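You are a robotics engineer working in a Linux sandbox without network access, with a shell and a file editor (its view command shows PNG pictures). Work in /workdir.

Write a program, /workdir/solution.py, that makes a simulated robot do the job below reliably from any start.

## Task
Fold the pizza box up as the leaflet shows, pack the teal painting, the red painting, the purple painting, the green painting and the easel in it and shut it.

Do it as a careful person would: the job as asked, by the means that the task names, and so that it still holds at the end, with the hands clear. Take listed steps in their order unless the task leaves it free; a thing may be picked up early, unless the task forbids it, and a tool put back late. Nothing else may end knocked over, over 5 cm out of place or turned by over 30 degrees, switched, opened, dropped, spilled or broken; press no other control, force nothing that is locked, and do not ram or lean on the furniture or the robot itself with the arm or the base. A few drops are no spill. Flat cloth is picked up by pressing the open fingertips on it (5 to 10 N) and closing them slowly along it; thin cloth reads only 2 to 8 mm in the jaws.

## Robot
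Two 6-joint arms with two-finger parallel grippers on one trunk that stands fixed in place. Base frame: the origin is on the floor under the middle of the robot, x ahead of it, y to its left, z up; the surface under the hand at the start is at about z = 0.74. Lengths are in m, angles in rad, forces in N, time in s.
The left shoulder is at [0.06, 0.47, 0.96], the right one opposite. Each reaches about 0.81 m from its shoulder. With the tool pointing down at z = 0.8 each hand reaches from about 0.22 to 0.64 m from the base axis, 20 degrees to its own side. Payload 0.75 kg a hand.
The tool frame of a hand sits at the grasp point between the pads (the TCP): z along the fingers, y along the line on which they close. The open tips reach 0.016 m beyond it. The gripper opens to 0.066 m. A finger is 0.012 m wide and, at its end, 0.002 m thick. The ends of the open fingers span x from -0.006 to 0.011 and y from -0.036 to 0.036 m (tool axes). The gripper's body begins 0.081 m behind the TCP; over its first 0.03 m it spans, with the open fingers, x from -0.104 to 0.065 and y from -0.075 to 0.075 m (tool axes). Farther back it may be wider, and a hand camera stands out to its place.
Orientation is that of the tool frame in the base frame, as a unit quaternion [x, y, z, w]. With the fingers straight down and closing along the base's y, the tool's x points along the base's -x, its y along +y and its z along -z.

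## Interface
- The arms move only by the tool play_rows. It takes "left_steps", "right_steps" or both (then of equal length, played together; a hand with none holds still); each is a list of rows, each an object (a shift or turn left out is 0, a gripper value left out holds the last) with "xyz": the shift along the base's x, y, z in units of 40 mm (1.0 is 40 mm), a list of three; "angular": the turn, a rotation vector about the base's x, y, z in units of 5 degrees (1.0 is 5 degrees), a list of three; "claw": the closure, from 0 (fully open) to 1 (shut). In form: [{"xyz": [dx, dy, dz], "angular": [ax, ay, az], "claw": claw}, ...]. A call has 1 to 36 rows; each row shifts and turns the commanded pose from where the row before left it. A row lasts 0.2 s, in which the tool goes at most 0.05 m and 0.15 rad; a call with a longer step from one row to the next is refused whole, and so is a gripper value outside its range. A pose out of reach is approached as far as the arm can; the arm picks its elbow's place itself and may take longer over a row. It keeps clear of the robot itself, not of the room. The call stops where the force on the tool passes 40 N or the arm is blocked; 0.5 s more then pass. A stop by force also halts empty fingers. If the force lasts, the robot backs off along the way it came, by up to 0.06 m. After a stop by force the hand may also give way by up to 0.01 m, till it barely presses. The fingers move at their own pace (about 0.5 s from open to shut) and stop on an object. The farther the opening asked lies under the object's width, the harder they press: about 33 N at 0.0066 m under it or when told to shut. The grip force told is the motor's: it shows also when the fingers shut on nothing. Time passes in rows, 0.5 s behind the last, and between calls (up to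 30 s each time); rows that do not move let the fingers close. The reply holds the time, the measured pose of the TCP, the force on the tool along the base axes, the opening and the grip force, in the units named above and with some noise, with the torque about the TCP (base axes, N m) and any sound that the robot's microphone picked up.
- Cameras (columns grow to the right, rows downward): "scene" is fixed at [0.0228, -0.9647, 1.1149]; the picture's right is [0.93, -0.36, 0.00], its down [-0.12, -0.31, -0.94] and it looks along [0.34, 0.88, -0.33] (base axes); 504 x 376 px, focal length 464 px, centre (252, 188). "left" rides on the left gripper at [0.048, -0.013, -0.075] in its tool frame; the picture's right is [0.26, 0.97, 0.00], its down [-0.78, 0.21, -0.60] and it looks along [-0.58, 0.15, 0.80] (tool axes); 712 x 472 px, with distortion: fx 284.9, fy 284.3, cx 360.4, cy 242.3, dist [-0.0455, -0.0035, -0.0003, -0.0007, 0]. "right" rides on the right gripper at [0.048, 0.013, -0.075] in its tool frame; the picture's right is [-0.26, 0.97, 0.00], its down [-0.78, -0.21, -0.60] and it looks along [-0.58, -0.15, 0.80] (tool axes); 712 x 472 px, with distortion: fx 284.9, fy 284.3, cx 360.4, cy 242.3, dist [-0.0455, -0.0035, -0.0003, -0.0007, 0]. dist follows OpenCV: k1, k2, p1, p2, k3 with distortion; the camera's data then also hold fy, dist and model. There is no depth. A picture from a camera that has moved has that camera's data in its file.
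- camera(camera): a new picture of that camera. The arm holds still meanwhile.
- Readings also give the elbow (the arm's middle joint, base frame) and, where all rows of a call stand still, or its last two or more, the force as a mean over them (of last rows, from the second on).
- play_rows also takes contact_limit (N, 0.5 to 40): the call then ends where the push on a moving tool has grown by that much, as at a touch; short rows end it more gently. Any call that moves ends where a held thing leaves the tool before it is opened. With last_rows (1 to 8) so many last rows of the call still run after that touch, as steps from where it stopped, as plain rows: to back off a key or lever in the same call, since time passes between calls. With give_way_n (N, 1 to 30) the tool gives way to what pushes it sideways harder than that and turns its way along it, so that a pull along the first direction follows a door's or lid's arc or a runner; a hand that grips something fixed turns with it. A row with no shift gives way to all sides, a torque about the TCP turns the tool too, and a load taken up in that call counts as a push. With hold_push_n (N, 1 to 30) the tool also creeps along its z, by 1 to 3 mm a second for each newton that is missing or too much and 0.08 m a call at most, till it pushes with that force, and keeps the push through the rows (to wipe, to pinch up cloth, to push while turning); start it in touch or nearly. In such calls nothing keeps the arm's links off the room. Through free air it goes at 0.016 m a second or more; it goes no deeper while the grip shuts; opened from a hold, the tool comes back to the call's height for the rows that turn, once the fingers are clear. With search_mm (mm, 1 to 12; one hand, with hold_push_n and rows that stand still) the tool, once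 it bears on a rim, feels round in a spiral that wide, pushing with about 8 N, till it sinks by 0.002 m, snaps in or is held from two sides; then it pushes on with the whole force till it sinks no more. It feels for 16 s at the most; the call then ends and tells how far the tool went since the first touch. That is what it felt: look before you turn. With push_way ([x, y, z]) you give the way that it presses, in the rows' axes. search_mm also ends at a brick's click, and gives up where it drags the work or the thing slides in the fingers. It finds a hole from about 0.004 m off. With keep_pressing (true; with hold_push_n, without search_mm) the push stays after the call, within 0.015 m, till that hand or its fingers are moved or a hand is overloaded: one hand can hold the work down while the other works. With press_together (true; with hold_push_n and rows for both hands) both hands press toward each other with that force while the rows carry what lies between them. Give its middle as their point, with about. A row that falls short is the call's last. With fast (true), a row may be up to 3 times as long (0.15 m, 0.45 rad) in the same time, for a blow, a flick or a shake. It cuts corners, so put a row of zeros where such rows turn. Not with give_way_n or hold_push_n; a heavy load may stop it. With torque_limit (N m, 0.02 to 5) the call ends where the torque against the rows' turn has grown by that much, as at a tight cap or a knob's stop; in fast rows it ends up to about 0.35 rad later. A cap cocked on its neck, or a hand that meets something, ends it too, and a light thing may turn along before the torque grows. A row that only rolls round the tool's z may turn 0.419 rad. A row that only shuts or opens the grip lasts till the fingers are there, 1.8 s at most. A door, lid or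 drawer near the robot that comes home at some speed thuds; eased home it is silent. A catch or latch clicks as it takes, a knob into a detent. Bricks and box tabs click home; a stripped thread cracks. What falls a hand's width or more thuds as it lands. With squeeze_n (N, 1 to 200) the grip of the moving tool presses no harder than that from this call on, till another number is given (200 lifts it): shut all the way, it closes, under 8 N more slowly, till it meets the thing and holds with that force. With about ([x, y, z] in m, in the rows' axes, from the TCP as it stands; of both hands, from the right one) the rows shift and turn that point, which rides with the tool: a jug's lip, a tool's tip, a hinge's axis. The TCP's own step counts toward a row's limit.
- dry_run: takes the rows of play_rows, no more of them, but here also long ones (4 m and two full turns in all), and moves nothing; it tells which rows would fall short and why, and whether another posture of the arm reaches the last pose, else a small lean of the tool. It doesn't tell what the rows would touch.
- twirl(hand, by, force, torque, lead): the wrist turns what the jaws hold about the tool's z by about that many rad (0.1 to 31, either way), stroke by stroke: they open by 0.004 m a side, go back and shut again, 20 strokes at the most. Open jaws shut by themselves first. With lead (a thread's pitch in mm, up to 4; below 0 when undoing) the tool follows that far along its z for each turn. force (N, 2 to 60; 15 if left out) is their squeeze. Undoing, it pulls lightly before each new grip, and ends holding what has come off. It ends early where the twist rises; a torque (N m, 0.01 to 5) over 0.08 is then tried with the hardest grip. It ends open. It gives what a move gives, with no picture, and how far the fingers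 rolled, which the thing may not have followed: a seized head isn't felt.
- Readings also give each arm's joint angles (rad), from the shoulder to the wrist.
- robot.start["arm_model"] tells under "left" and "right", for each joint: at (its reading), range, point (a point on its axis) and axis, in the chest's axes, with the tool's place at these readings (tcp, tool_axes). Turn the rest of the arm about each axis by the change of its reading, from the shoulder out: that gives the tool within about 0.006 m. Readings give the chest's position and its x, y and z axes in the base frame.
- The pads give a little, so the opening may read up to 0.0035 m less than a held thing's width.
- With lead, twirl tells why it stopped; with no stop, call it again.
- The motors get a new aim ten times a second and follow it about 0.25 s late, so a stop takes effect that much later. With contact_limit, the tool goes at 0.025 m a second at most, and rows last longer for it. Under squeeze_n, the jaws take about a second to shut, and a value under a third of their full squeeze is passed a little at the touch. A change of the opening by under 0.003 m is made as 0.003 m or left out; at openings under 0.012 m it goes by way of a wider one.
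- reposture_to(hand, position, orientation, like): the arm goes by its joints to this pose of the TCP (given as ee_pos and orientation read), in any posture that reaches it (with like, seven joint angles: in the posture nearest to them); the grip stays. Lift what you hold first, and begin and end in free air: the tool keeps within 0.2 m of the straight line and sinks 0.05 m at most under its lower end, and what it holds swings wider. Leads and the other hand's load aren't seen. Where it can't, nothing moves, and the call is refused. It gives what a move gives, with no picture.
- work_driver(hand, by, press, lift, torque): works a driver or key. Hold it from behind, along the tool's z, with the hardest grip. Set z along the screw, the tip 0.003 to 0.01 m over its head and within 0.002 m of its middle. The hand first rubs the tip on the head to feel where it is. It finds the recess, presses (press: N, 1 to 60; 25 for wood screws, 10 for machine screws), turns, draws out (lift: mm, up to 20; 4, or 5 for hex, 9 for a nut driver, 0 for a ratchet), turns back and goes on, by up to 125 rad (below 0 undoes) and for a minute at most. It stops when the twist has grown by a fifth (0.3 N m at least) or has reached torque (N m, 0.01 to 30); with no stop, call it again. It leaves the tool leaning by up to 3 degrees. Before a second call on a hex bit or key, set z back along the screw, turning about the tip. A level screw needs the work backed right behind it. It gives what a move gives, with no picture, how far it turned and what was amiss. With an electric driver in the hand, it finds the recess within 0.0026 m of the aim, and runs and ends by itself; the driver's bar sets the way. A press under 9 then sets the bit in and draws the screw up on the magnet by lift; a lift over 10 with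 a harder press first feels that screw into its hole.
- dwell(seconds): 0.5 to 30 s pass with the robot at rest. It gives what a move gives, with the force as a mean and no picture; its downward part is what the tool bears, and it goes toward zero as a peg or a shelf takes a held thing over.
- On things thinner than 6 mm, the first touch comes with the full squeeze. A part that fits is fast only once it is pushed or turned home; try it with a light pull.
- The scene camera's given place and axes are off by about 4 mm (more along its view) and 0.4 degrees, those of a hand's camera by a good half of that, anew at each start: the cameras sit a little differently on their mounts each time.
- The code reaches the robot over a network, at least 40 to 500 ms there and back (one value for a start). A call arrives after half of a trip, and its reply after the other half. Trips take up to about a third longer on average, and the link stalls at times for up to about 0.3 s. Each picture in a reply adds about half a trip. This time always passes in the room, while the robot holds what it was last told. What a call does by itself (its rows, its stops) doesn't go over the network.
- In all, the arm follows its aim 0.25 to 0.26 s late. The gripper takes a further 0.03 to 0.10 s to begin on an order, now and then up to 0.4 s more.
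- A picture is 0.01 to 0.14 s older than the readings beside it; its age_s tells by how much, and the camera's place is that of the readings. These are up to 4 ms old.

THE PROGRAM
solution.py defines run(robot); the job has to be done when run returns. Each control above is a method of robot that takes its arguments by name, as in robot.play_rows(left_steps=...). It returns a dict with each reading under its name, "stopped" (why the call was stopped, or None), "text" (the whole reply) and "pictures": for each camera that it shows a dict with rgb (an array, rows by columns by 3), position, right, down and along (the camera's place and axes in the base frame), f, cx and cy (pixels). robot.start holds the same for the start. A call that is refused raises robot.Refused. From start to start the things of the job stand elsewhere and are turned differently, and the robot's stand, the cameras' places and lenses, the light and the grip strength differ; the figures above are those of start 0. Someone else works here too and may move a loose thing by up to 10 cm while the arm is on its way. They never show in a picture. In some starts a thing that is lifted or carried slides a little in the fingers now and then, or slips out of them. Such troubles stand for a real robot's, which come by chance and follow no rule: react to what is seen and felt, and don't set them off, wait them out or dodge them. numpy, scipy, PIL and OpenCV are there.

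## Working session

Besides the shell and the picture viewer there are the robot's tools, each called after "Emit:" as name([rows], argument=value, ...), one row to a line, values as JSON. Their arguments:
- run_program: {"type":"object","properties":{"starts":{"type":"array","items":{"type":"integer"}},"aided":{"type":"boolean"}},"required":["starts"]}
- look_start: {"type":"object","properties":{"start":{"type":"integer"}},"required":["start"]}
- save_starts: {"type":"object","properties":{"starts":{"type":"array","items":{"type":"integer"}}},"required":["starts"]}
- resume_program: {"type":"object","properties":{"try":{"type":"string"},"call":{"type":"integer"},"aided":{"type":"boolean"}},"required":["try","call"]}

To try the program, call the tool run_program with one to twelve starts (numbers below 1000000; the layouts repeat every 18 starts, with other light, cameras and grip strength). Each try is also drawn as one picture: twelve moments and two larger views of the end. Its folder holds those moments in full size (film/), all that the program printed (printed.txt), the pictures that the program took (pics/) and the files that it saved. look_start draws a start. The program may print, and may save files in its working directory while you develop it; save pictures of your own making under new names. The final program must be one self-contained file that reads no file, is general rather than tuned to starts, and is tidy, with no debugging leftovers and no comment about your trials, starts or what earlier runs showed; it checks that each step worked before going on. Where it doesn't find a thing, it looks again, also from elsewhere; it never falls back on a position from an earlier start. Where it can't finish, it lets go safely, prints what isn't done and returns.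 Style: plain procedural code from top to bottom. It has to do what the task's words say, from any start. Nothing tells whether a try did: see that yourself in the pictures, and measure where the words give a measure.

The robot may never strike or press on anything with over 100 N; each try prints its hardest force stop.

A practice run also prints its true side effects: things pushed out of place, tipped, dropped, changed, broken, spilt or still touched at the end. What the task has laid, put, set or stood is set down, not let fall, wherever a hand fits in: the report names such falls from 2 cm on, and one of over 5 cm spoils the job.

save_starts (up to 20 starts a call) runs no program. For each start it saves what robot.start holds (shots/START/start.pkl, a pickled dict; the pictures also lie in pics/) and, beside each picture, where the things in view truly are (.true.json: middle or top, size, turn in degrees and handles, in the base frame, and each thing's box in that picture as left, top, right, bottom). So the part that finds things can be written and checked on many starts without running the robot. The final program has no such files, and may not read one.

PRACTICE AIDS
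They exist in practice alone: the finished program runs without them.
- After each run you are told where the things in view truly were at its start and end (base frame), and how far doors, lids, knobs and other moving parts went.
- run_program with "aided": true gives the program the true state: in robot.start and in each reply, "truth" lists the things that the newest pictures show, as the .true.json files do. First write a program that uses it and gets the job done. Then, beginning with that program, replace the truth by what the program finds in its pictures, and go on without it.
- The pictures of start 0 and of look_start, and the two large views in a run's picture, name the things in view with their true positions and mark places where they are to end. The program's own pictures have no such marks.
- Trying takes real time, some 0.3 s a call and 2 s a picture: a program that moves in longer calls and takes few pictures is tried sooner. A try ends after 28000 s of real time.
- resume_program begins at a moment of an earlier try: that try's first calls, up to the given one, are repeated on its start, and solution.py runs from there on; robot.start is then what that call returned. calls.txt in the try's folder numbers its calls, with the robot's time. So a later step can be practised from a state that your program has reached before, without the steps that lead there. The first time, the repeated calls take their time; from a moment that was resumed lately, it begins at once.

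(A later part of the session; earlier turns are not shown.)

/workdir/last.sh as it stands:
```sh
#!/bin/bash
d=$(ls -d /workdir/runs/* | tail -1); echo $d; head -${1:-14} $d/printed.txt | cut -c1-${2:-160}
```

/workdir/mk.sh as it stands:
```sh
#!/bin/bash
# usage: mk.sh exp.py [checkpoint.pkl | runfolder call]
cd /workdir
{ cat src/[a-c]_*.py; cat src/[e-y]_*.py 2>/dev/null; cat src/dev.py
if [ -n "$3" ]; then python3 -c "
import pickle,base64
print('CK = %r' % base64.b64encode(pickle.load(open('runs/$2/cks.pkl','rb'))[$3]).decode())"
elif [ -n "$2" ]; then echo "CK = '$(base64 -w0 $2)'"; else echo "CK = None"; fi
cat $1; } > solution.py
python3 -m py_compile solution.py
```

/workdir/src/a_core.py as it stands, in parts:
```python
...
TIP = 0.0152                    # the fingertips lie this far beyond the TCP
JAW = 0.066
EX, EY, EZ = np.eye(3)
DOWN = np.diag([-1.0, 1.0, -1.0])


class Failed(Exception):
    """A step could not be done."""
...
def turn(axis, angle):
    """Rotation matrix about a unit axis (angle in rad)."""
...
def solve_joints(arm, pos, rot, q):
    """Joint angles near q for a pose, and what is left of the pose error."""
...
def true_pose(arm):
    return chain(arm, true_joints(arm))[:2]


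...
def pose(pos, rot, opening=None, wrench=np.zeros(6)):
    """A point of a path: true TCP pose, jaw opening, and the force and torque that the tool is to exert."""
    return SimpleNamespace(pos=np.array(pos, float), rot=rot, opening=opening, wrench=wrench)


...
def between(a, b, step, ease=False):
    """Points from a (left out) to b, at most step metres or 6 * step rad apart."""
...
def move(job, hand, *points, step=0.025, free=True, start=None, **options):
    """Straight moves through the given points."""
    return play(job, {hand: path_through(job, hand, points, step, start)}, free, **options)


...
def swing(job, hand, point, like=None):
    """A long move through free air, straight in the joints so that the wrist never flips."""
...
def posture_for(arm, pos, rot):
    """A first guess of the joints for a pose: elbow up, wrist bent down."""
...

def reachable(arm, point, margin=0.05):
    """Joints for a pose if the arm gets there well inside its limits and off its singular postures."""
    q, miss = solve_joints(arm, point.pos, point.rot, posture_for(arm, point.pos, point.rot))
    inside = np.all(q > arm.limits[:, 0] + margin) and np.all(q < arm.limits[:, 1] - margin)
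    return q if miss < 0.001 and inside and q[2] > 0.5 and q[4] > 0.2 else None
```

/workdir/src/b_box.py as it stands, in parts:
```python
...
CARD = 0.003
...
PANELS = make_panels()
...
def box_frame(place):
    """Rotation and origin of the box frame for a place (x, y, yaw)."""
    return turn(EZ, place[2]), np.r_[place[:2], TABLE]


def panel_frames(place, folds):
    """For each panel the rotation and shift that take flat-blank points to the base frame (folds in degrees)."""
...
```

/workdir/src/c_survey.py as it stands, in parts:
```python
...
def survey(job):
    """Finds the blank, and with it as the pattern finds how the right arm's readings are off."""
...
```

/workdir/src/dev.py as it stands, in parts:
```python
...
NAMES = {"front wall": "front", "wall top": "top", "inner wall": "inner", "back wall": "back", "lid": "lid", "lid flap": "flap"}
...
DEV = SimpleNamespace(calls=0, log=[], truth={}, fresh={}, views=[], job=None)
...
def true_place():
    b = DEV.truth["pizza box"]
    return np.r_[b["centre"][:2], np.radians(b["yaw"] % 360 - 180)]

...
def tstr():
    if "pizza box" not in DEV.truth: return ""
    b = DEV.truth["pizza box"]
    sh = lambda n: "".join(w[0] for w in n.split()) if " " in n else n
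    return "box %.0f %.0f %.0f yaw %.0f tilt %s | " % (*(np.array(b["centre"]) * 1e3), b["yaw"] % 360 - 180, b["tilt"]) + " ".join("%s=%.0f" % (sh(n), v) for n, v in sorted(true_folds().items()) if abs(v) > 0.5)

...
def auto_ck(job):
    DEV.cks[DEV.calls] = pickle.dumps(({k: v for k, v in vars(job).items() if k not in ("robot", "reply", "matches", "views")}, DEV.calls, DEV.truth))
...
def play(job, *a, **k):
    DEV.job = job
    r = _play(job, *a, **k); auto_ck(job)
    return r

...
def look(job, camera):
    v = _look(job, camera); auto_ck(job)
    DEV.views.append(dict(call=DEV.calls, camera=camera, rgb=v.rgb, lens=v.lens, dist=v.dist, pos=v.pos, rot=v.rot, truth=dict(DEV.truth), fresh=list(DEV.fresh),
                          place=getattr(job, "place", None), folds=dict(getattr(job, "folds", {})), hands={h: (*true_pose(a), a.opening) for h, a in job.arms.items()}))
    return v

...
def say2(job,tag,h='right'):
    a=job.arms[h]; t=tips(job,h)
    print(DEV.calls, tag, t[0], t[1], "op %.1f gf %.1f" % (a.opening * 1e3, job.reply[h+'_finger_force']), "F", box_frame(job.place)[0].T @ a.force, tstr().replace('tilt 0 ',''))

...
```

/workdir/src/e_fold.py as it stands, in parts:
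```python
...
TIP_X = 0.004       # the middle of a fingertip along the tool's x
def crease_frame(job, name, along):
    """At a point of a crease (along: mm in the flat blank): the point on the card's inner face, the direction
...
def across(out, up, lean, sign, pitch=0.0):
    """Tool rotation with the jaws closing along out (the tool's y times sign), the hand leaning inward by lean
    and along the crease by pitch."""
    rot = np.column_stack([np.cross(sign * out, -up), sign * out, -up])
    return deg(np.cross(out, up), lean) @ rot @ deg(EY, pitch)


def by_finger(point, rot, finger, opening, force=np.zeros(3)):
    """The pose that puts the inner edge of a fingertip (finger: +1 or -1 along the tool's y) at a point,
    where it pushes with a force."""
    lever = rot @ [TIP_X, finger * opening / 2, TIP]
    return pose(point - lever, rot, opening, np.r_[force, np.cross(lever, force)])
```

```bash
cd /workdir && python3 - <<'E'
import re
s=open('src/a_core.py').read()
s=s[:s.index('def reachable(')]+'''def reachable(arm, point, margin=0.05):
    """Joints for a pose if the arm gets there well inside its limits and off its singular postures."""
    q, miss = solve_joints(arm, point.pos, point.rot, posture_for(arm, point.pos, point.rot))
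    inside = np.all(q > arm.limits[:, 0] + margin) and np.all(q < arm.limits[:, 1] - margin)
    return q if miss < 0.001 and inside and q[2] > 0.5 and q[4] > 0.2 else None


def ease_of(arm, points):
    """The least room (rad) to a joint limit, a singular posture or the robot's body along a path; below 0: no way."""
    q, room = posture_for(arm, points[0].pos, points[0].rot), 0.5
    for point in points[:1] + [p for a, b in zip(points, points[1:]) for p in between(a, b, 0.03)]:
        q, miss = solve_joints(arm, point.pos, point.rot, q)
        if miss > 0.001:
            return -1 - miss
        gap = (point.pos + HULL @ point.rot.T)[:, 0].min() - BODY_X
        room = min(room, (q - arm.limits[:, 0]).min(), (arm.limits[:, 1] - q).min(), q[2] - 0.4, abs(q[4]) - 0.15, 20 * gap)
    return room
'''
s=s.replace("DOWN = np.diag([-1.0, 1.0, -1.0])\n","""DOWN = np.diag([-1.0, 1.0, -1.0])
BODY_X = 0.178                  # the hands have to stay ahead of the robot's body
HULL = np.array([[0, 78, -72], [0, -78, -72], [0, 78, -96], [0, -78, -96], [60, 0, -75], [-104, 0, -120], [0, 0, 15]]) / 1000
""")
open('src/a_core.py','w').write(s)
E
cat >> src/e_fold.py <<'E'


def rest_after(angle):
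    """Where a crease comes to rest after it was bent to an angle."""
    return 0.66 * (angle - 11)


def bend_for(rest):
    return rest / 0.66 + 11


def jaw_for(width, inset, angle, lean):
    """The opening at which the outer finger holds a flap at an angle, the inner one standing inset from the crease."""
    angle, lean = np.radians([angle, lean])
    edge = np.array([inset + width * np.cos(angle) + CARD / 2 * np.sin(angle),
                     width * np.sin(angle) - CARD / 2 * (1 + np.cos(angle))])
    by_edge = edge @ [np.cos(lean), np.sin(lean)] - 0.087 * max(edge @ [-np.sin(lean), np.cos(lean)], 0)
    if angle - lean < 1:
        return by_edge
    return max(by_edge, (CARD / 2 * (1 + np.cos(angle)) + inset * np.sin(angle)) / np.sin(angle - lean))


def stance(job, name, along, inset, sign, pitch):
    """Poses of the right hand with one fingertip on the flap's parent and the other beyond the flap."""
    crease, out, up = crease_frame(job, name, along)

    def at(lean, opening, force=0.0, height=0.0, inset=inset):
        return by_finger(crease - inset * out + height * up, across(out, up, lean, sign, pitch), -sign, opening, -force * up)
    return at


def best_stance(job, name, along, inset, lean):
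    arm, options = job.arms["right"], []
    for pitch in (0, -10, 10, -20, 20, -30, 30):
        for sign in (1, -1):
            at = stance(job, name, along, inset, sign, pitch)
            room = ease_of(arm, [at(0, JAW, height=0.08), at(0, JAW), at(lean, 0.025)])
            options.append((min(room, 0.25) - abs(pitch) / 300 + room / 100, room, sign, pitch))
    _, room, sign, pitch = max(options)
    if room < 0:
        raise Failed("the %s is out of reach" % name)
    return sign, pitch


def shut(path):
    return [pose(point.pos, point.rot, 0.0, point.wrench) for point in path]


def lift_stroke(job, name, along, width, angle, sign, pitch):
    """Presses one fingertip on the parent, grips the flap's edge with the other and rolls the hand inward."""
    arm, force, lean = job.arms["right"], 18 if angle < 10 else 15, 36
    inset = min(JAW - 0.005 - jaw_for(width, 0, angle, 0), 0.024) if angle > 10 else min(JAW - 0.004 - width, 0.014)
    at, opening = stance(job, name, along, inset, sign, pitch), min(jaw_for(width, inset, angle, 0) + 0.006, JAW)
    first = -2.7 if angle < 10 else 0
    move(job, "right", at(first, opening, height=0.012 + width * np.sin(np.radians(angle))), at(first, opening, height=0.006), step=0.012)
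    move(job, "right", at(first, opening), at(first, opening, force), step=0.004, free=False)
    play(job, {"right": shut([at(first, opening - 0.005, force)] * 3)}, free=False, squeeze_n=12 if angle < 10 else 9)
    say2(job, "squeeze")
    opening = arm.opening
    play(job, {"right": shut([at(k, opening * (1 - 0.003 * k * (angle > 10)), force) for k in np.linspace(first, lean, 12)[1:]])}, free=False)
    say2(job, "roll")
    let_go(job, at, lean, min(jaw_for(width, inset, max(angle, 15), 0) + 0.006, JAW), width)


def let_go(job, at, lean, opening, width):
    arm = job.arms["right"]
    held = arm.opening
    play(job, {"right": shut([at(lean, held, force) for force in (8, 3, 2, 2)])}, free=False, squeeze_n=2)
    say2(job, "ease")
    held = arm.opening
    move(job, "right", at(0.75 * lean, (held + opening) / 2 + 0.003, 2), at(0.4 * lean, opening, 2), at(0, opening, 2),
         start=at(lean, held, 2), step=0.008, free=False)
    say2(job, "rest")
    move(job, "right", at(0, opening, height=width + 0.02))


def hook_stroke(job, name, along, width, angle, goal, sign, pitch):
    """With one fingertip on the parent, the other pulls the standing flap over to the goal angle."""
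    arm, force, lean = job.arms["right"], 14, 38
    inset = min(JAW - 0.005 - jaw_for(width, 0, angle, 0), width)
    at, opening = stance(job, name, along, inset, sign, pitch), min(jaw_for(width, inset, angle, 0) + 0.006, JAW)
    move(job, "right", at(0, opening, height=0.012 + width), at(0, opening, height=0.006), step=0.012)
    move(job, "right", at(0, opening), at(0, opening, force), step=0.004, free=False, squeeze_n=25)
    say2(job, "down")
    shares = np.linspace(0, 1, 21)[1:]
    leans = lean * np.minimum(1.6 * shares, 1)
    path = [at(k, min(jaw_for(width, inset, angle + t * (goal - angle), k), JAW), force) for t, k in zip(shares, leans)]
    play(job, {"right": path + path[-1:]}, free=False)
    say2(job, "hook %.0f op %.1f" % (goal, path[-1].opening * 1e3))
    back = [at(k, min(jaw_for(width, inset, angle + t * (goal - angle), k), JAW), 5) for t, k in zip(shares, leans)][::-1]
    play(job, {"right": back[:1] * 2 + back[1::2] + [at(0, opening, 3)]}, free=False)
    say2(job, "rest")
    move(job, "right", at(0, opening, height=width + 0.02))


def fold_flap(job, name, along, width, target):
    sign, pitch = best_stance(job, name, along, 0.02, 38)
    print("--", name, sign, pitch)
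    swing(job, "right", stance(job, name, along, 0.012, sign, pitch)(0, JAW, height=0.09))
    extra = 0
    for _ in range(9):
        locate(job, "right")
        angle = job.folds[name]
        if angle > target - 2:
            return
        if angle < 52:
            lift_stroke(job, name, along, width, angle, sign, pitch)
        else:
            extra += (target - angle) / 0.66 if angle > target - 12 and hooked else 0
            hook_stroke(job, name, along, width, angle, bend_for(target) + extra, sign, pitch)
        hooked = angle >= 52
    raise Failed("the %s did not stay up" % name)
E
cat >> src/dev.py <<'E'

def true_state(job):
    folds = dict(job.folds); folds.update({NAMES[n[10:]]: t["now"] for n, t in DEV.truth.items() if "now" in t})
    seen = [("floor" if n == "pizza box" else NAMES[n[10:]], t["centre"]) for n, t in DEV.fresh.items() if n == "pizza box" or "now" in t]
    def f(x):
        fr = panel_frames(x, folds)
        return np.r_[np.concatenate([(fr[n][0] @ np.r_[(PANELS[n].outline.min(0) + PANELS[n].outline.max(0)) / 2, 0.0015] + fr[n][1])[:2] - c[:2] for n, c in seen] + [[]]), (x - true_place()) * [0.3, 0.3, 0.03]]
    return least_squares(f, true_place()).x, folds
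def locate(job, hand):
    look(job, hand); job.place, job.folds = true_state(job); auto_ck(job)
E
cat > dev/x10.py <<'E'
def experiment(job):
    if job.place is None: survey(job)
    print('cal', DEV.calls, job.place*1e3, true_state(job)[0]*1e3)
    for a in (('far side',0,0.0482,89),('near side',0,0.0482,89),('flap',0,0.0407,95)):
        try: fold_flap(job,*a)
        except Failed as e: print(e)
E
./mk.sh dev/x10.py runs/016_start5/ck_cal.pkl
```

```text
(no output)
```

Emit:
resume_program(try="016_start5", call=20, aided=true)

```text
start 5: the program ran to its end; ended at 350 s after 146 calls; force stops 1, the hardest at 47 N; side effects: none; picture: runs/023_start5/film.png
truly, at the start (base frame, m): pizza box middle [0.465, -0.241, 0.741], turned -176.0 degrees; teal painting middle [0.482, 0.176, 0.757], turned -111.0 degrees; pizza box inside top [0.465, -0.243, 0.743], turned -176.0 degrees; red painting middle [0.449, 0.092, 0.757], turned -110.0 degrees; purple painting middle [0.57, 0.142, 0.757], turned -112.0 degrees; green painting middle [0.538, 0.058, 0.757], turned -109.0 degrees; easel middle [0.643, 0.066, 0.758], turned -111.0 degrees; pizza box right front ear middle [0.336, -0.133, 0.741], turned to -0.0 degrees (shut 90.0, open 0.0); pizza box right side middle [0.344, -0.25, 0.741], turned to 0.0 degrees (shut 90.0, open 0.0); pizza box front wall middle [0.456, -0.125, 0.741], turned to -0.0 degrees (shut 90.0, open 0.0); pizza box wall top middle [0.454, -0.098, 0.741], turned to -0.0 degrees (shut 90.0, open 0.0); pizza box inner wall middle [0.452, -0.071, 0.741], turned to 0.0 degrees (shut 90.0, open 0.0); mini painting board middle [0.554, 0.1, 0.744], turned -111.0 degrees; pizza box right back ear middle [0.353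, -0.365, 0.741], turned to 0.0 degrees (shut 90.0, open 0.0); pizza box back wall middle [0.474, -0.356, 0.741], turned to -0.0 degrees (shut 90.0, open 0.0); pizza box left front ear middle [0.576, -0.115, 0.741], turned to -0.0 degrees (shut 90.0, open 0.0)
truly, at the end (base frame, m): pizza box middle [0.249, -0.139, 0.742], turned -165.0 degrees; teal painting middle [0.482, 0.176, 0.757], turned -111.0 degrees; pizza box inside top [0.25, -0.141, 0.743], turned -165.0 degrees; red painting middle [0.449, 0.092, 0.757], turned -110.0 degrees; purple painting middle [0.57, 0.142, 0.757], turned -112.0 degrees; green painting middle [0.538, 0.058, 0.757], turned -109.0 degrees; easel middle [0.643, 0.066, 0.758], turned -111.0 degrees; pizza box lid flap middle [0.334, -0.461, 0.742], turned to 0.1 degrees (shut 90.0, open 0.0); pizza box lid middle [0.307, -0.358, 0.741], turned to 0.0 degrees (shut 90.0, open 0.0); pizza box left lid wing middle [0.415, -0.333, 0.742], turned to 0.1 degrees (shut 90.0, open 0.0); pizza box back wall middle [0.279, -0.251, 0.742], turned to -0.0 degrees (shut 90.0, open 0.0); pizza box left back ear middle [0.395, -0.22, 0.742], turned to 0.5 degrees (shut 90.0, open 0.0); pizza box left side middle [0.366, -0.109, 0.742], turned to 0.1 degrees (shut 90.0, open 0.0); pizza box right side middle [0.133, -0.17, 0.742], turned to 0.0 degrees (shut 90.0, open 0.0); box leaflet middle [0.75, -0.345, 0.873], turned -87.0 degrees
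truly, parts that move: pizza box right front ear turns from 90 (shut) to 0 (open) degrees: -0 at the start, -0 to -0 on the way, -0 at the end; pizza box right side turns from 90 (shut) to 0 (open) degrees: 0 at the start, 0 to 0 on the way, 0 at the end; pizza box front wall turns from 90 (shut) to 0 (open) degrees: -0 at the start, -0 to -0 on the way, 0 at the end; pizza box wall top turns from 90 (shut) to 0 (open) degrees: -0 at the start, -0 to -0 on the way, -0 at the end; pizza box inner wall turns from 90 (shut) to 0 (open) degrees: 0 at the start, 0 to 0 on the way, 0 at the end; pizza box right back ear turns from 90 (shut) to 0 (open) degrees: 0 at the start, 0 to 0 on the way, 0 at the end; pizza box back wall turns from 90 (shut) to 0 (open) degrees: -0 at the start, -0 to -0 on the way, -0 at the end; pizza box left front ear turns from 90 (shut) to 0 (open) degrees: -0 at the start, -0 to 0.6 on the way, 0.6 at the end
5 -356.9    0.8] [  -0.5 -311.     2.2] op 45.9 gf 1.6 F [ 3.9 -6.6 10.6] box 269 -224 742 yaw 16 | 
131 roll [  -5.9 -311.5    5.3] [  -5.9 -311.5    5.3] op 0.0 gf 25.7 F [ 1.  -0.2  2.1] box 266 -216 742 yaw 16 | 
132 ease [   0.2 -299.     2.3] [   0.2 -299.     2.3] op 0.0 gf 26.1 F [-4.9 -0.6  3. ] box 266 -212 742 yaw 16 | 
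133 rest [  -0.6 -358.5    2.2] [  -0.9 -299.3    1.8] op 59.2 gf 0.0 F [-5.   1.8  2. ] box 265 -209 742 yaw 16 | 
138 squeeze [  -0.9 -355.7    1.3] [  -0.7 -311.5    2.7] op 44.3 gf 1.7 F [-1.7 -3.   7.1] box 264 -206 742 yaw 16 | 
139 roll [  -5.5 -311.4    5.5] [  -5.5 -311.4    5.5] op 0.0 gf 13.0 F [-3.7  0.2  3.1] box 261 -198 742 yaw 16 | 
140 ease [  -1.7 -301.1    2.2] [  -1.7 -301.1    2.2] op 0.0 gf 13.2 F [-5.9 -1.8  5.4] box 261 -194 742 yaw 16 | 
141 rest [  -1.3 -358.8    2.7] [  -1.6 -299.6    2.5] op 59.2 gf 0.0 F [-4.8  2.7  1.9] box 260 -189 742 yaw 16 | 
146 squeeze [   0.1 -356.6    1.2] [   0.3 -310.1    2.8] op 46.5 gf 1.6 F [ 1.1 -3.4 11.8] box 261 -187 742 yaw 16 | 
147 roll [  -4.2 -312.6    6.1] [  -4.2 -312.6    6.1] op 0.0 gf 26.3 F [-4.2 -0.2  3.1] box 258 -181 742 yaw 15 | 
148 ease [   0.6 -299.1    3.1] [   0.6 -299.1    3.1] op 0.0 gf 25.7 F [-5.6 -1.4  2.3] box 258 -176 742 yaw 16 | 
149 rest [  -0.5 -358.2    2.7] [  -0.5 -299.3    2.6] op 58.9 gf 0.1 F [-4.7  1.5  2.6] box 257 -173 742 yaw 16 | 
  STOP 153 stopped in row 6 (right hand): the force on the tool passed its limit at 47 N (the readings are from after the stop); the commanded pose is now the me
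154 squeeze [  -0.4 -357.     1.3] [  -0.4 -312.7    2.7] op 44.3 gf 1.8 F [-5.7 -3.5 27.9] box 256 -171 742 yaw 16 | 
155 roll [  -5.3 -312.2    5.1] [  -5.3 -312.2    5.1] op 0.0 gf 1.1 F [-4.3 -1.   3.3] box 254 -165 742 yaw 15 | 
156 ease [  -3.1 -303.4    2.4] [  -3.1 -303.4    2.4] op 0.0 gf 1.0 F [-4.9 -3.8  7.9] box 254 -161 742 yaw 15 | 
157 rest [  -1.5 -358.7    2.2] [  -1.7 -299.2    2.2] op 59.5 gf 0.2 F [-5.1  1.7  2.4] box 253 -155 742 yaw 15 | 
162 squeeze [  -0.7 -358.2    1.6] [  -0.5 -311.8    3. ] op 46.5 gf 2.9 F [-3.6 -4.5 20.6] box 253 -154 741 yaw 15 | 
163 roll [  -4.6 -313.     6.1] [  -4.6 -313.     6.1] op 0.0 gf 6.5 F [-5.2 -0.7  3.7] box 251 -149 742 yaw 15 | 
164 ease [  -1.9 -304.1    2.5] [  -1.9 -304.1    2.5] op 0.0 gf 6.6 F [-4.8 -5.7 12.3] box 251 -146 742 yaw 15 | 
165 rest [   0.6 -357.8    2.4] [   0.5 -298.9    2.2] op 58.9 gf 0.0 F [-4.4  1.9  4. ] box 250 -139 742 yaw 15 | 
the flap did not stay up
```

```bash
cd /workdir && ./last.sh 100 170
```

```text
/workdir/runs/023_start5
cal 20 [ 476.9 -259.5   39.5] [ 464.8 -241.    75.2]
-- far side -1 0
25 squeeze [144.6   0.2   1.2] [93.1 -0.7  2. ] op 51.5 gf 2.2 F [16.4  6.3 11. ] box 460 -243 742 yaw 5 | 
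26 roll [93.  -3.9  2.1] [93.  -3.9  2.1] op 0.0 gf 24.7 F [8.6 4.2 3.9] box 455 -246 741 yaw 4 | 
27 ease [82.9 -4.5  2.2] [82.9 -4.5  2.2] op 0.0 gf 25.1 F [ 5.2  2.2 -5. ] box 447 -249 741 yaw 5 | 
28 rest [147.9  -0.5   1.7] [82.2 -0.8  1.8] op 65.7 gf 1.0 F [-14.   -5.2   7.1] box 446 -247 741 yaw 6 | 
33 squeeze [145.6   0.4   1.3] [94.4 -0.   2. ] op 51.2 gf 1.0 F [7.2 2.7 9.7] box 445 -247 742 yaw 6 | 
34 roll [93.1 -3.5  2.2] [93.1 -3.5  2.2] op 0.0 gf 7.8 F [6.3 3.5 3. ] box 438 -251 741 yaw 6 | 
35 ease [83.2 -4.   2.6] [83.2 -4.   2.6] op 0.0 gf 8.0 F [ 3.9  1.  -3.8] box 431 -254 742 yaw 7 | 
36 rest [148.2  -0.1   2.1] [82.2 -0.3  1.8] op 66.0 gf 0.6 F [-11.2  -4.7   4.9] box 429 -252 741 yaw 7 | 
41 squeeze [145.3   0.3   1.3] [94.5 -0.   2. ] op 50.8 gf 2.3 F [ 7.5  2.3 10.4] box 428 -253 742 yaw 7 | 
42 roll [93.7 -4.   2.4] [93.7 -4.   2.4] op 0.0 gf 25.5 F [6.3 3.6 1.4] box 422 -257 742 yaw 7 | 
43 ease [86.9 -5.2  2.5] [86.9 -5.2  2.5] op 0.0 gf 25.8 F [6.  1.3 3.7] box 416 -260 741 yaw 8 | 
44 rest [148.1  -1.9   2.1] [82.4 -2.2  2.2] op 65.7 gf 0.4 F [-11.2  -4.3   5.3] box 412 -259 741 yaw 8 | 
49 squeeze [131.1  -2.    1.5] [104.7  -2.3   2.1] op 26.4 gf 1.3 F [6.1 1.5 9.5] box 399 -265 742 yaw 9 | 
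50 roll [88.1 -4.8  2.4] [88.1 -4.8  2.4] op 0.0 gf 4.3 F [6.2 0.7 6.3] box 380 -273 742 yaw 10 | 
51 ease [85.5 -4.7  2.4] [85.5 -4.7  2.4] op 0.0 gf 3.8 F [ 4.5 -0.6  3.8] box 378 -274 742 yaw 10 | 
52 rest [146.6   1.3   2. ] [80.6  0.9  2. ] op 66.0 gf 0.4 F [-9.9 -3.6  3.6] box 375 -274 741 yaw 11 | 
57 squeeze [144.2   0.2   1.6] [96.2 -0.5  2.3] op 48.0 gf 2.2 F [ 8.1  3.7 10.9] box 373 -275 742 yaw 11 | 
58 roll [91.1 -3.1  2.8] [91.1 -3.1  2.8] op 0.0 gf 16.4 F [5.5 1.4 0.5] box 364 -279 742 yaw 11 | 
59 ease [84.7 -3.2  2.7] [84.7 -3.2  2.7] op 0.0 gf 16.9 F [ 4.1 -0.7  4.2] box 359 -280 741 yaw 12 | 
60 rest [147.2  -0.1   2.2] [81.5 -0.5  2.5] op 65.7 gf 0.5 F [-10.1  -2.5   6.4] box 356 -280 741 yaw 12 | 
65 squeeze [145.8   0.7   2.2] [95.   0.1  3. ] op 50.8 gf 2.5 F [10.7  3.5  9.2] box 355 -280 742 yaw 12 | 
66 roll [88.7 -2.2  3. ] [88.7 -2.2  3. ] op 0.0 gf 25.6 F [2.4 0.3 2.3] box 347 -284 741 yaw 12 | 
67 ease [83.4 -1.9  2.6] [83.4 -1.9  2.6] op 0.0 gf 25.0 F [4.  0.2 5. ] box 344 -286 741 yaw 13 | 
68 rest [146.5   0.7   2.3] [80.5  0.3  2.4] op 66.0 gf 0.3 F [-9.3 -2.8  7.1] box 341 -286 741 yaw 13 | 
73 squeeze [144.8  -0.3   2.4] [94.6 -0.3  3.3] op 50.2 gf 1.7 F [5.1 1.3 9.6] box 338 -287 742 yaw 13 | ffe=1
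74 roll [91.4 -3.6  2.4] [91.4 -3.6  2.4] op 0.0 gf 25.4 F [ 0.5 -1.5 13.6] box 332 -291 741 yaw 13 | ffe=1
75 ease [84.6 -2.7  3.2] [84.6 -2.7  3.2] op 0.0 gf 25.8 F [ 4.4 -0.7  3.7] box 326 -293 741 yaw 14 | ffe=1
76 rest [147.4   0.1   2.4] [81.8 -0.5  2.5] op 65.7 gf 0.8 F [-8.3 -2.   6.2] box 323 -293 741 yaw 14 | ffe=1
81 squeeze [146.2  -0.    2.3] [95.7 -0.5  2.8] op 50.5 gf 2.5 F [10.3  3.2  7.9] box 322 -294 742 yaw 14 | ffe=1
82 roll [90.5 -3.1  2.8] [90.5 -3.1  2.8] op 0.0 gf 20.5 F [ 1.1 -1.1 11.8] box 312 -299 741 yaw 15 | ffe=1
83 ease [83.9 -2.3  3. ] [83.9 -2.3  3. ] op 0.0 gf 21.1 F [ 3.3 -2.   6.6] box 307 -301 741 yaw 15 | ffe=1
84 rest [148.4  -0.5   2.9] [82.4 -1.   2.7] op 66.0 gf 0.3 F [-6.9 -2.4  6. ] box 304 -301 741 yaw 15 | ffe=1
89 squeeze [146.8   0.6   2.5] [95.3  0.2  3. ] op 51.5 gf 2.0 F [ 9.8  2.9 10.4] box 305 -300 742 yaw 15 | ffe=1
90 roll [89.6 -2.8  2.5] [89.6 -2.8  2.5] op 0.0 gf 14.2 F [ 1.2 -1.4 12.2] box 297 -305 741 yaw 16 | ffe=1
91 ease [84.  -2.   3.3] [84.  -2.   3.3] op 0.0 gf 14.4 F [ 3.8 -0.5  5.3] box 292 -307 741 yaw 16 | ffe=1
92 rest [147.3  -0.7   2.5] [81.3 -1.3  2.7] op 66.0 gf 0.0 F [-7.7 -2.1  6.8] box 288 -308 741 yaw 16 | ffe=1
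the far side did not stay up
the near side is out of reach
-- flap -1 0
98 squeeze [  -1.5 -356.8   -0.1] [  -1.6 -311.5    1. ] op 45.3 gf 2.3 F [ 3.7 -6.3  8.4] box 287 -306 742 yaw 16 | 
99 roll [  -8.4 -309.1    2.3] [  -8.4 -309.1    2.3] op 0.0 gf 23.5 F [ 1.2 -1.4  2.6] box 284 -297 742 yaw 16 | 
100 ease [  -3.8 -299.4    1.4] [  -3.8 -299.4    1.4] op 0.0 gf 23.6 F [-0.3 -0.5  3.9] box 284 -291 742 yaw 16 | 
101 rest [  -0.7 -358.     2.1] [  -1.  -299.1    2. ] op 58.9 gf 0.1 F [-5.3  3.7  2.7] box 283 -288 742 yaw 16 | 
106 squeeze [  -0.1 -356.     0.2] [  -0.2 -311.7    1.5] op 44.3 gf 2.5 F [ 4.9 -6.2  7.7] box 282 -285 742 yaw 16 | 
107 roll [  -7.1 -308.8    2. ] [  -7.1 -308.8    2. ] op 0.0 gf 26.3 F [ 1.9 -0.7  3.5] box 280 -278 742 yaw 15 | 
108 ease [  -2.7 -300.6    1.4] [  -2.7 -300.6    1.4] op 0.0 gf 26.0 F [ 0.1 -1.6  3.3] box 279 -272 742 yaw 16 | 
109 rest [  -1.3 -358.2    1.6] [  -1.5 -299.     1.8] op 59.2 gf 0.0 F [-4.6  3.9  1.6] box 278 -266 742 yaw 16 | 
114 squeeze [  -1.2 -356.6    0.5] [  -0.9 -309.5    2. ] op 47.1 gf 2.1 F [ 4.4 -5.8  9.1] box 277 -264 741 yaw 16 | 
115 roll [  -6.9 -310.8    3.6] [  -6.9 -310.8    3.6] op 0.0 gf 2.0 F [ 1.4 -0.6  2.3] box 275 -257 742 yaw 16 | 
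116 ease [  -5.8 -300.9    1.6] [  -5.8 -300.9    1.6] op 0.0 gf 2.2 F [-4.1 -1.3  5.4] box 274 -252 742 yaw 16 | 
117 rest [  -1.3 -358.     2. ] [  -1.8 -299.1    2. ] op 58.9 gf 0.2 F [-5.3  4.1  1.9] box 274 -246 742 yaw 16 | 
122 squeeze [   0.1 -356.2    0.7] [  -0.2 -309.7    1.9] op 46.5 gf 1.9 F [ 1.1 -2.6  9.9] box 272 -243 742 yaw 16 | 
123 roll [  -7.5 -312.4    4.3] [  -7.5 -312.4    4.3] op 0.0 gf 8.5 F [ 0.7 -0.5  3.3] box 271 -238 742 yaw 15 | 
124 ease [  -5.9 -302.     1.8] [  -5.9 -302.     1.8] op 0.0 gf 9.0 F [-3.9 -1.4  6. ] box 269 -232 742 yaw 16 | 
125 rest [  -0.7 -358.7    1.6] [  -1.  -299.8    1.6] op 58.9 gf 0.1 F [-4.1  4.   2.6] box 270 -226 742 yaw 16 | 
130 squeeze [  -0.5 -356.9    0.8] [  -0.5 -311.     2.2] op 45.9 gf 1.6 F [ 3.9 -6.6 10.6] box 269 -224 742 yaw 16 | 
131 roll [  -5.9 -311.5    5.3] [  -5.9 -311.5    5.3] op 0.0 gf 25.7 F [ 1.  -0.2  2.1] box 266 -216 742 yaw 16 | 
132 ease [   0.2 -299.     2.3] [   0.2 -299.     2.3] op 0.0 gf 26.1 F [-4.9 -0.6  3. ] box 266 -212 742 yaw 16 | 
133 rest [  -0.6 -358.5    2.2] [  -0.9 -299.3    1.8] op 59.2 gf 0.0 F [-5.   1.8  2. ] box 265 -209 742 yaw 16 | 
138 squeeze [  -0.9 -355.7    1.3] [  -0.7 -311.5    2.7] op 44.3 gf 1.7 F [-1.7 -3.   7.1] box 264 -206 742 yaw 16 | 
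139 roll [  -5.5 -311.4    5.5] [  -5.5 -311.4    5.5] op 0.0 gf 13.0 F [-3.7  0.2  3.1] box 261 -198 742 yaw 16 | 
140 ease [  -1.7 -301.1    2.2] [  -1.7 -301.1    2.2] op 0.0 gf 13.2 F [-5.9 -1.8  5.4] box 261 -194 742 yaw 16 | 
141 rest [  -1.3 -358.8    2.7] [  -1.6 -299.6    2.5] op 59.2 gf 0.0 F [-4.8  2.7  1.9] box 260 -189 742 yaw 16 | 
146 squeeze [   0.1 -356.6    1.2] [   0.3 -310.1    2.8] op 46.5 gf 1.6 F [ 1.1 -3.4 11.8] box 261 -187 742 yaw 16 | 
147 roll [  -4.2 -312.6    6.1] [  -4.2 -312.6    6.1] op 0.0 gf 26.3 F [-4.2 -0.2  3.1] box 258 -181 742 yaw 15 | 
148 ease [   0.6 -299.1    3.1] [   0.6 -299.1    3.1] op 0.0 gf 25.7 F [-5.6 -1.4  2.3] box 258 -176 742 yaw 16 | 
149 rest [  -0.5 -358.2    2.7] [  -0.5 -299.3    2.6] op 58.9 gf 0.1 F [-4.7  1.5  2.6] box 257 -173 742 yaw 16 | 
  STOP 153 stopped in row 6 (right hand): the force on the tool passed its limit at 47 N (the readings are from after the stop); the commanded pose is now the me
154 squeeze [  -0.4 -357.     1.3] [  -0.4 -312.7    2.7] op 44.3 gf 1.8 F [-5.7 -3.5 27.9] box 256 -171 742 yaw 16 | 
155 roll [  -5.3 -312.2    5.1] [  -5.3 -312.2    5.1] op 0.0 gf 1.1 F [-4.3 -1.   3.3] box 254 -165 742 yaw 15 | 
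156 ease [  -3.1 -303.4    2.4] [  -3.1 -303.4    2.4] op 0.0 gf 1.0 F [-4.9 -3.8  7.9] box 254 -161 742 yaw 15 | 
157 rest [  -1.5 -358.7    2.2] [  -1.7 -299.2    2.2] op 59.5 gf 0.2 F [-5.1  1.7  2.4] box 253 -155 742 yaw 15 | 
162 squeeze [  -0.7 -358.2    1.6] [  -0.5 -311.8    3. ] op 46.5 gf 2.9 F [-3.6 -4.5 20.6] box 253 -154 741 yaw 15 | 
163 roll [  -4.6 -313.     6.1] [  -4.6 -313.     6.1] op 0.0 gf 6.5 F [-5.2 -0.7  3.7] box 251 -149 742 yaw 15 | 
164 ease [  -1.9 -304.1    2.5] [  -1.9 -304.1    2.5] op 0.0 gf 6.6 F [-4.8 -5.7 12.3] box 251 -146 742 yaw 15 | 
165 rest [   0.6 -357.8    2.4] [   0.5 -298.9    2.2] op 58.9 gf 0.0 F [-4.4  1.9  4. ] box 250 -139 742 yaw 15 | 
the flap did not stay up
```

```bash
cd /workdir && ls runs/018_start5/pics/*.png runs/021_start5/pics/*.png runs/021_start5/film | tr '\n' ' '; python3 - <<'E'
import cv2,numpy as np,glob
a=cv2.imread('runs/018_start5/pics/053_right.png'); b=cv2.imread(sorted(glob.glob('runs/021_start5/pics/*right.png'))[-1])
cv2.imwrite('tmp/a.png',np.hstack([a,b]))
E
```

```text
runs/018_start5/pics/028_right.png runs/018_start5/pics/030_right.png runs/018_start5/pics/073_right.png runs/021_start5/pics/073_right.png  runs/021_start5/film: 00_46s.png 01_52s.png 02_74s.png 03_80s.png 04_96s.png 05_101s.png 06_124s.png 07_132s.png 08_158s.png 09_180s.png 10_207s.png 11_210s.png [ WARN:0@0.023] global loadsave.cpp:275 findDecoder imread_('runs/018_start5/pics/053_right.png'): can't open/read file: check file path/integrity
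Traceback (most recent call last):
  File "<stdin>", line 3, in <module>
ValueError: all the input arrays must have same number of dimensions, but the array at index 0 has 1 dimension(s) and the array at index 1 has 3 dimension(s)
```

View /workdir/tmp/a.png

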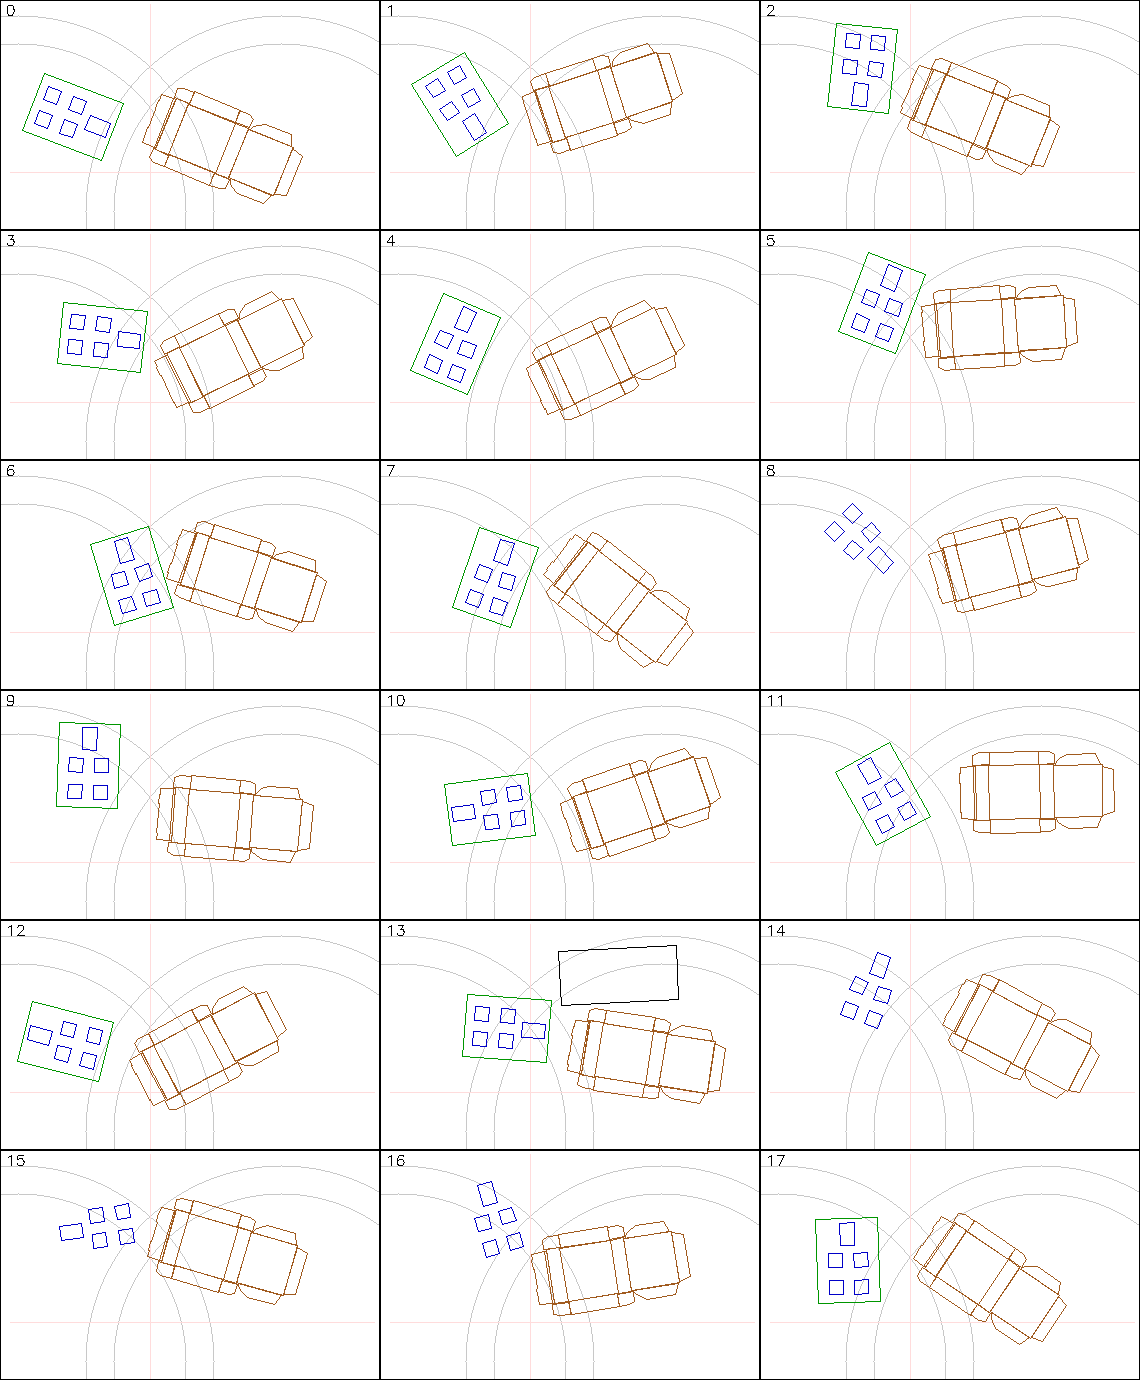

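```bash
cd /workdir && python3 - <<'E'
import cv2,numpy as np,glob
a=cv2.imread('runs/018_start5/pics/073_right.png'); b=cv2.imread('runs/021_start5/pics/073_right.png')
cv2.imwrite('tmp/c.png',np.hstack([a,b]))
E
```

```text
(no output)
```

View /workdir/tmp/c.png

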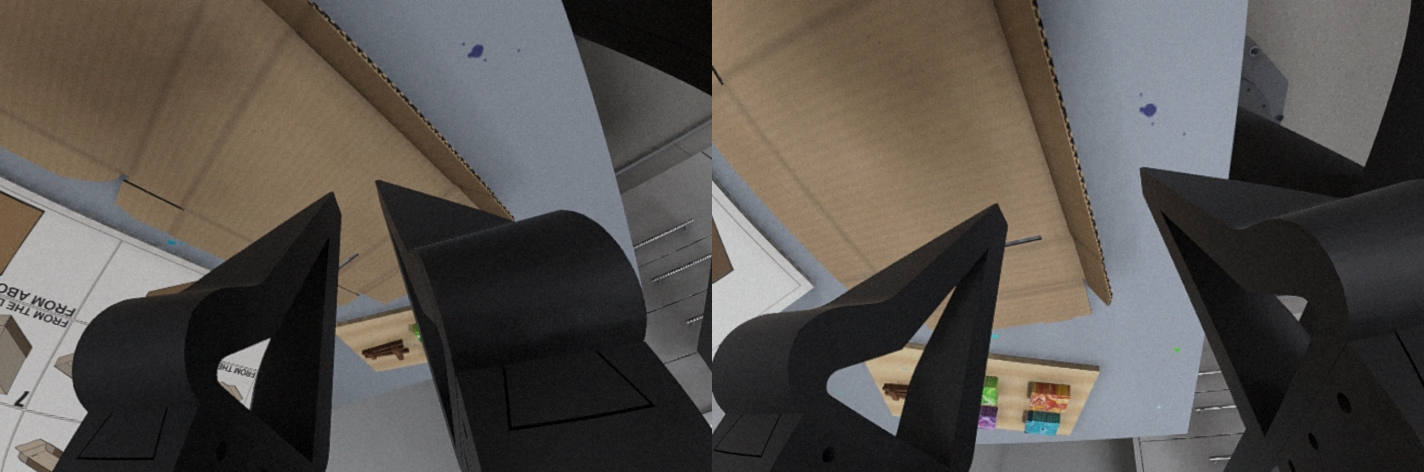

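```bash
cd /workdir && python3 - <<'E'
s=open('src/dev.py').read()
s=s[:s.index('def locate(job, hand):')]+'''def set_gauge(job):
    job.gauge = true_state(job)[0], np.array(job.place)
def gauged(job):
    (t0, c0), (t, folds) = job.gauge, true_state(job)
    return np.r_[c0[:2] + turn(EZ, c0[2] - t0[2])[:2, :2] @ (t[:2] - t0[:2]), t[2] + c0[2] - t0[2]], folds
def locate(job, hand, *a, **k):
    look(job, hand); job.place, job.folds = gauged(job); DEV.views[-1]["true"] = job.place, dict(job.folds); auto_ck(job)
def say2(job,tag,h='right'):
    a=job.arms[h]; p, r = true_pose(a); R, t = box_frame(gauged(job)[0])
    t=[R.T @ (p + r@[TIP_X,s*a.opening/2,TIP] - t) * 1e3 for s in (-1,1)]
    f=lambda v: " ".join("%.0f" % x for x in v[:2]) + " %.1f" % v[2]
    print(DEV.calls, tag, "[%s][%s] op%.0f gf%.0f F[%.0f %.0f %.0f]" % (f(t[0]), f(t[1]), a.opening * 1e3, job.reply[h+'_finger_force'], *(R.T @ a.force)), tstr().replace('tilt 0 ','').replace('box ',''))
'''
open('src/dev.py','w').write(s)
s=open('src/e_fold.py').read()
s=s.replace('''    say2(job, "ease")\n''','').replace('''    say2(job, "down")\n''','')
s=s.replace('''        if angle > target - 2:
            return
''','''        if angle > target - 2:
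            return
        if _ and angle < last + 1: raise Failed("no progress")
        last = angle
''')
open('src/e_fold.py','w').write(s)
E
cat > dev/x10.py <<'E'
def experiment(job):
    if job.place is None: survey(job)
    if not hasattr(job,'gauge'): look(job,'right'); set_gauge(job)
    for a in (('far side',0,0.0482,89),('near side',0,0.0482,89),('flap',0,0.0407,95)):
        try: fold_flap(job,*a)
        except Failed as e: print(e)
E
./mk.sh dev/x10.py runs/016_start5/ck_cal.pkl
```

```text
(no output)
```

Emit:
resume_program(try="016_start5", call=20, aided=true)

```text
start 5: the program ran to its end; ended at 169 s after 55 calls; force stops 0; side effects: none; picture: runs/024_start5/film.png
truly, at the start (base frame, m): pizza box middle [0.465, -0.241, 0.741], turned -176.0 degrees; teal painting middle [0.482, 0.176, 0.757], turned -111.0 degrees; pizza box inside top [0.465, -0.243, 0.743], turned -176.0 degrees; red painting middle [0.449, 0.092, 0.757], turned -110.0 degrees; purple painting middle [0.57, 0.142, 0.757], turned -112.0 degrees; green painting middle [0.538, 0.058, 0.757], turned -109.0 degrees; easel middle [0.643, 0.066, 0.758], turned -111.0 degrees; pizza box right front ear middle [0.336, -0.133, 0.741], turned to -0.0 degrees (shut 90.0, open 0.0); pizza box right side middle [0.344, -0.25, 0.741], turned to 0.0 degrees (shut 90.0, open 0.0); pizza box front wall middle [0.456, -0.125, 0.741], turned to -0.0 degrees (shut 90.0, open 0.0); pizza box wall top middle [0.454, -0.098, 0.741], turned to -0.0 degrees (shut 90.0, open 0.0); pizza box inner wall middle [0.452, -0.071, 0.741], turned to 0.0 degrees (shut 90.0, open 0.0); mini painting board middle [0.554, 0.1, 0.744], turned -111.0 degrees; pizza box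 right back ear middle [0.353, -0.365, 0.741], turned to 0.0 degrees (shut 90.0, open 0.0); pizza box back wall middle [0.474, -0.356, 0.741], turned to -0.0 degrees (shut 90.0, open 0.0); pizza box left front ear middle [0.576, -0.115, 0.741], turned to -0.0 degrees (shut 90.0, open 0.0)
truly, at the end (base frame, m): pizza box middle [0.613, -0.47, 0.742], turned -156.0 degrees; teal painting middle [0.482, 0.176, 0.757], turned -111.0 degrees; pizza box inside top [0.614, -0.472, 0.743], turned -156.0 degrees; red painting middle [0.45, 0.092, 0.757], turned -110.0 degrees; purple painting middle [0.571, 0.143, 0.757], turned -112.0 degrees; green painting middle [0.539, 0.059, 0.757], turned -109.0 degrees; easel middle [0.643, 0.067, 0.758], turned -111.0 degrees; pizza box right back ear middle [0.566, -0.618, 0.765], turned to -1.2 degrees (shut 90.0, open 0.0); pizza box right side middle [0.52, -0.512, 0.765], turned to 76.0 degrees (shut 90.0, open 0.0); pizza box back wall middle [0.66, -0.576, 0.742], turned to 0.2 degrees (shut 90.0, open 0.0); pizza box right front ear middle [0.471, -0.405, 0.765], turned to -1.2 degrees (shut 90.0, open 0.0); pizza box right lid wing middle [0.606, -0.725, 0.742], turned to 0.4 degrees (shut 90.0, open 0.0); pizza box lid middle [0.706, -0.677, 0.742], turned to -0.2 degrees (shut 90.0, open 0.0); pizza box front wall middle [0.566, -0.365, 0.742], turned to 0.6 degrees (shut 90.0, open 0.0); pizza box wall top middle [0.555, -0.34, 0.742], turned to 0.0 degrees (shut 90.0, open 0.0); pizza box left back ear middle [0.77, -0.527, 0.742], turned to 0.2 degrees (shut 90.0, open 0.0)
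truly, parts that move: pizza box right front ear turns from 90 (shut) to 0 (open) degrees: -0 at the start, -5.2 to -0 on the way, -1.2 at the end; pizza box right side turns from 90 (shut) to 0 (open) degrees: 0 at the start, 0 to 136.4 on the way, 76 at the end; pizza box front wall turns from 90 (shut) to 0 (open) degrees: -0 at the start, -0 to 0.6 on the way, 0.6 at the end; pizza box wall top turns from 90 (shut) to 0 (open) degrees: -0 at the start, -0 to -0 on the way, 0 at the end; pizza box inner wall turns from 90 (shut) to 0 (open) degrees: 0 at the start, 0 to 0 on the way, 0 at the end; pizza box right back ear turns from 90 (shut) to 0 (open) degrees: 0 at the start, -5.3 to 0 on the way, -1.2 at the end; pizza box back wall turns from 90 (shut) to 0 (open) degrees: -0 at the start, -0 to 0.2 on the way, 0.2 at the end; pizza box left front ear turns from 90 (shut) to 0 (open) degrees: -0 at the start, -0 to -0 on the way, 0 at the end
-- far side -1 0
26 squeeze [145 1 -0.5][83 -0 1.4] op62 gf9 F[8 3 13] 465 -241 741 yaw 4 | fs=1
27 roll [106 0 18.1][83 0 2.4] op28 gf0 F[1 2 9] 468 -241 741 yaw 4 | 
29 rest [147 2 1.5][81 1 1.5] op66 gf0 F[-14 -5 5] 466 -241 741 yaw 4 | 
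no progress
-- near side -1 0
36 squeeze [-145 -1 0.5][-85 -1 2.8] op60 gf6 F[-5 -2 30] 465 -241 741 yaw 4 | 
37 roll [-128 -1 34.5][-84 -1 3.2] op54 gf10 F[-15 -7 32] 465 -241 741 yaw 4 | ns=46
39 rest [-159 -3 3.4][-93 -2 3.0] op66 gf0 F[7 3 -3] 477 -240 741 yaw 3 | ns=19
44 squeeze [-140 -1 3.0][-81 -1 2.7] op59 gf9 F[-2 -1 24] 476 -240 741 yaw 3 | ns=19
45 roll [-122 -0 32.7][-80 -1 3.1] op51 gf8 F[-11 -5 28] 476 -240 741 yaw 3 | ns=67
47 rest [-161 -2 3.8][-97 -1 3.5] op64 gf0 F[7 4 -3] 493 -240 741 yaw 3 | ns=31
52 squeeze [-135 -1 2.6][-78 -1 2.4] op57 gf9 F[-6 -4 22] 492 -240 741 yaw 3 | ns=31
53 roll [-108 -1 24.4][-77 -1 3.2] op37 gf0 F[-5 -2 20] 492 -240 741 yaw 3 | ns=93
55 rest [-160 -1 3.1][-94 -1 2.7] op66 gf0 F[8 4 -4] 510 -239 742 yaw 3 | ns=49
60 squeeze [-121 -1 2.3][-73 -1 2.3] op47 gf4 F[-3 -1 21] 509 -239 741 yaw 3 | ns=54
61 roll [-91 -2 11.2][-80 -2 3.0] op14 gf3 F[-6 -2 17] 508 -239 741 yaw 3 | ns=120
63 rest [-154 -5 2.7][-94 -3 2.4] op60 gf1 F[9 4 -5] 530 -238 741 yaw 1 | ns=64
  STOP 68 stopped in row 21 (right hand): the held thing left the tool; the commanded pose is now the measured one
68 hook 146 op 25.3 [-77 -1 19.0][-57 -1 3.0] op26 gf2 F[-4 -2 4] 530 -238 741 yaw 1 | nbe=-5 nfe=-5 ns=136
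69 rest [-123 -0 1.7][-57 -0 2.0] op66 gf0 F[9 4 -0] 535 -238 741 yaw 1 | nbe=-1 nfe=-1 ns=76
the right arm cannot reach [ 0.5 -0.3  0.8]
-- flap -1 0
the right arm cannot reach [ 0.6 -0.7  0.8]
```

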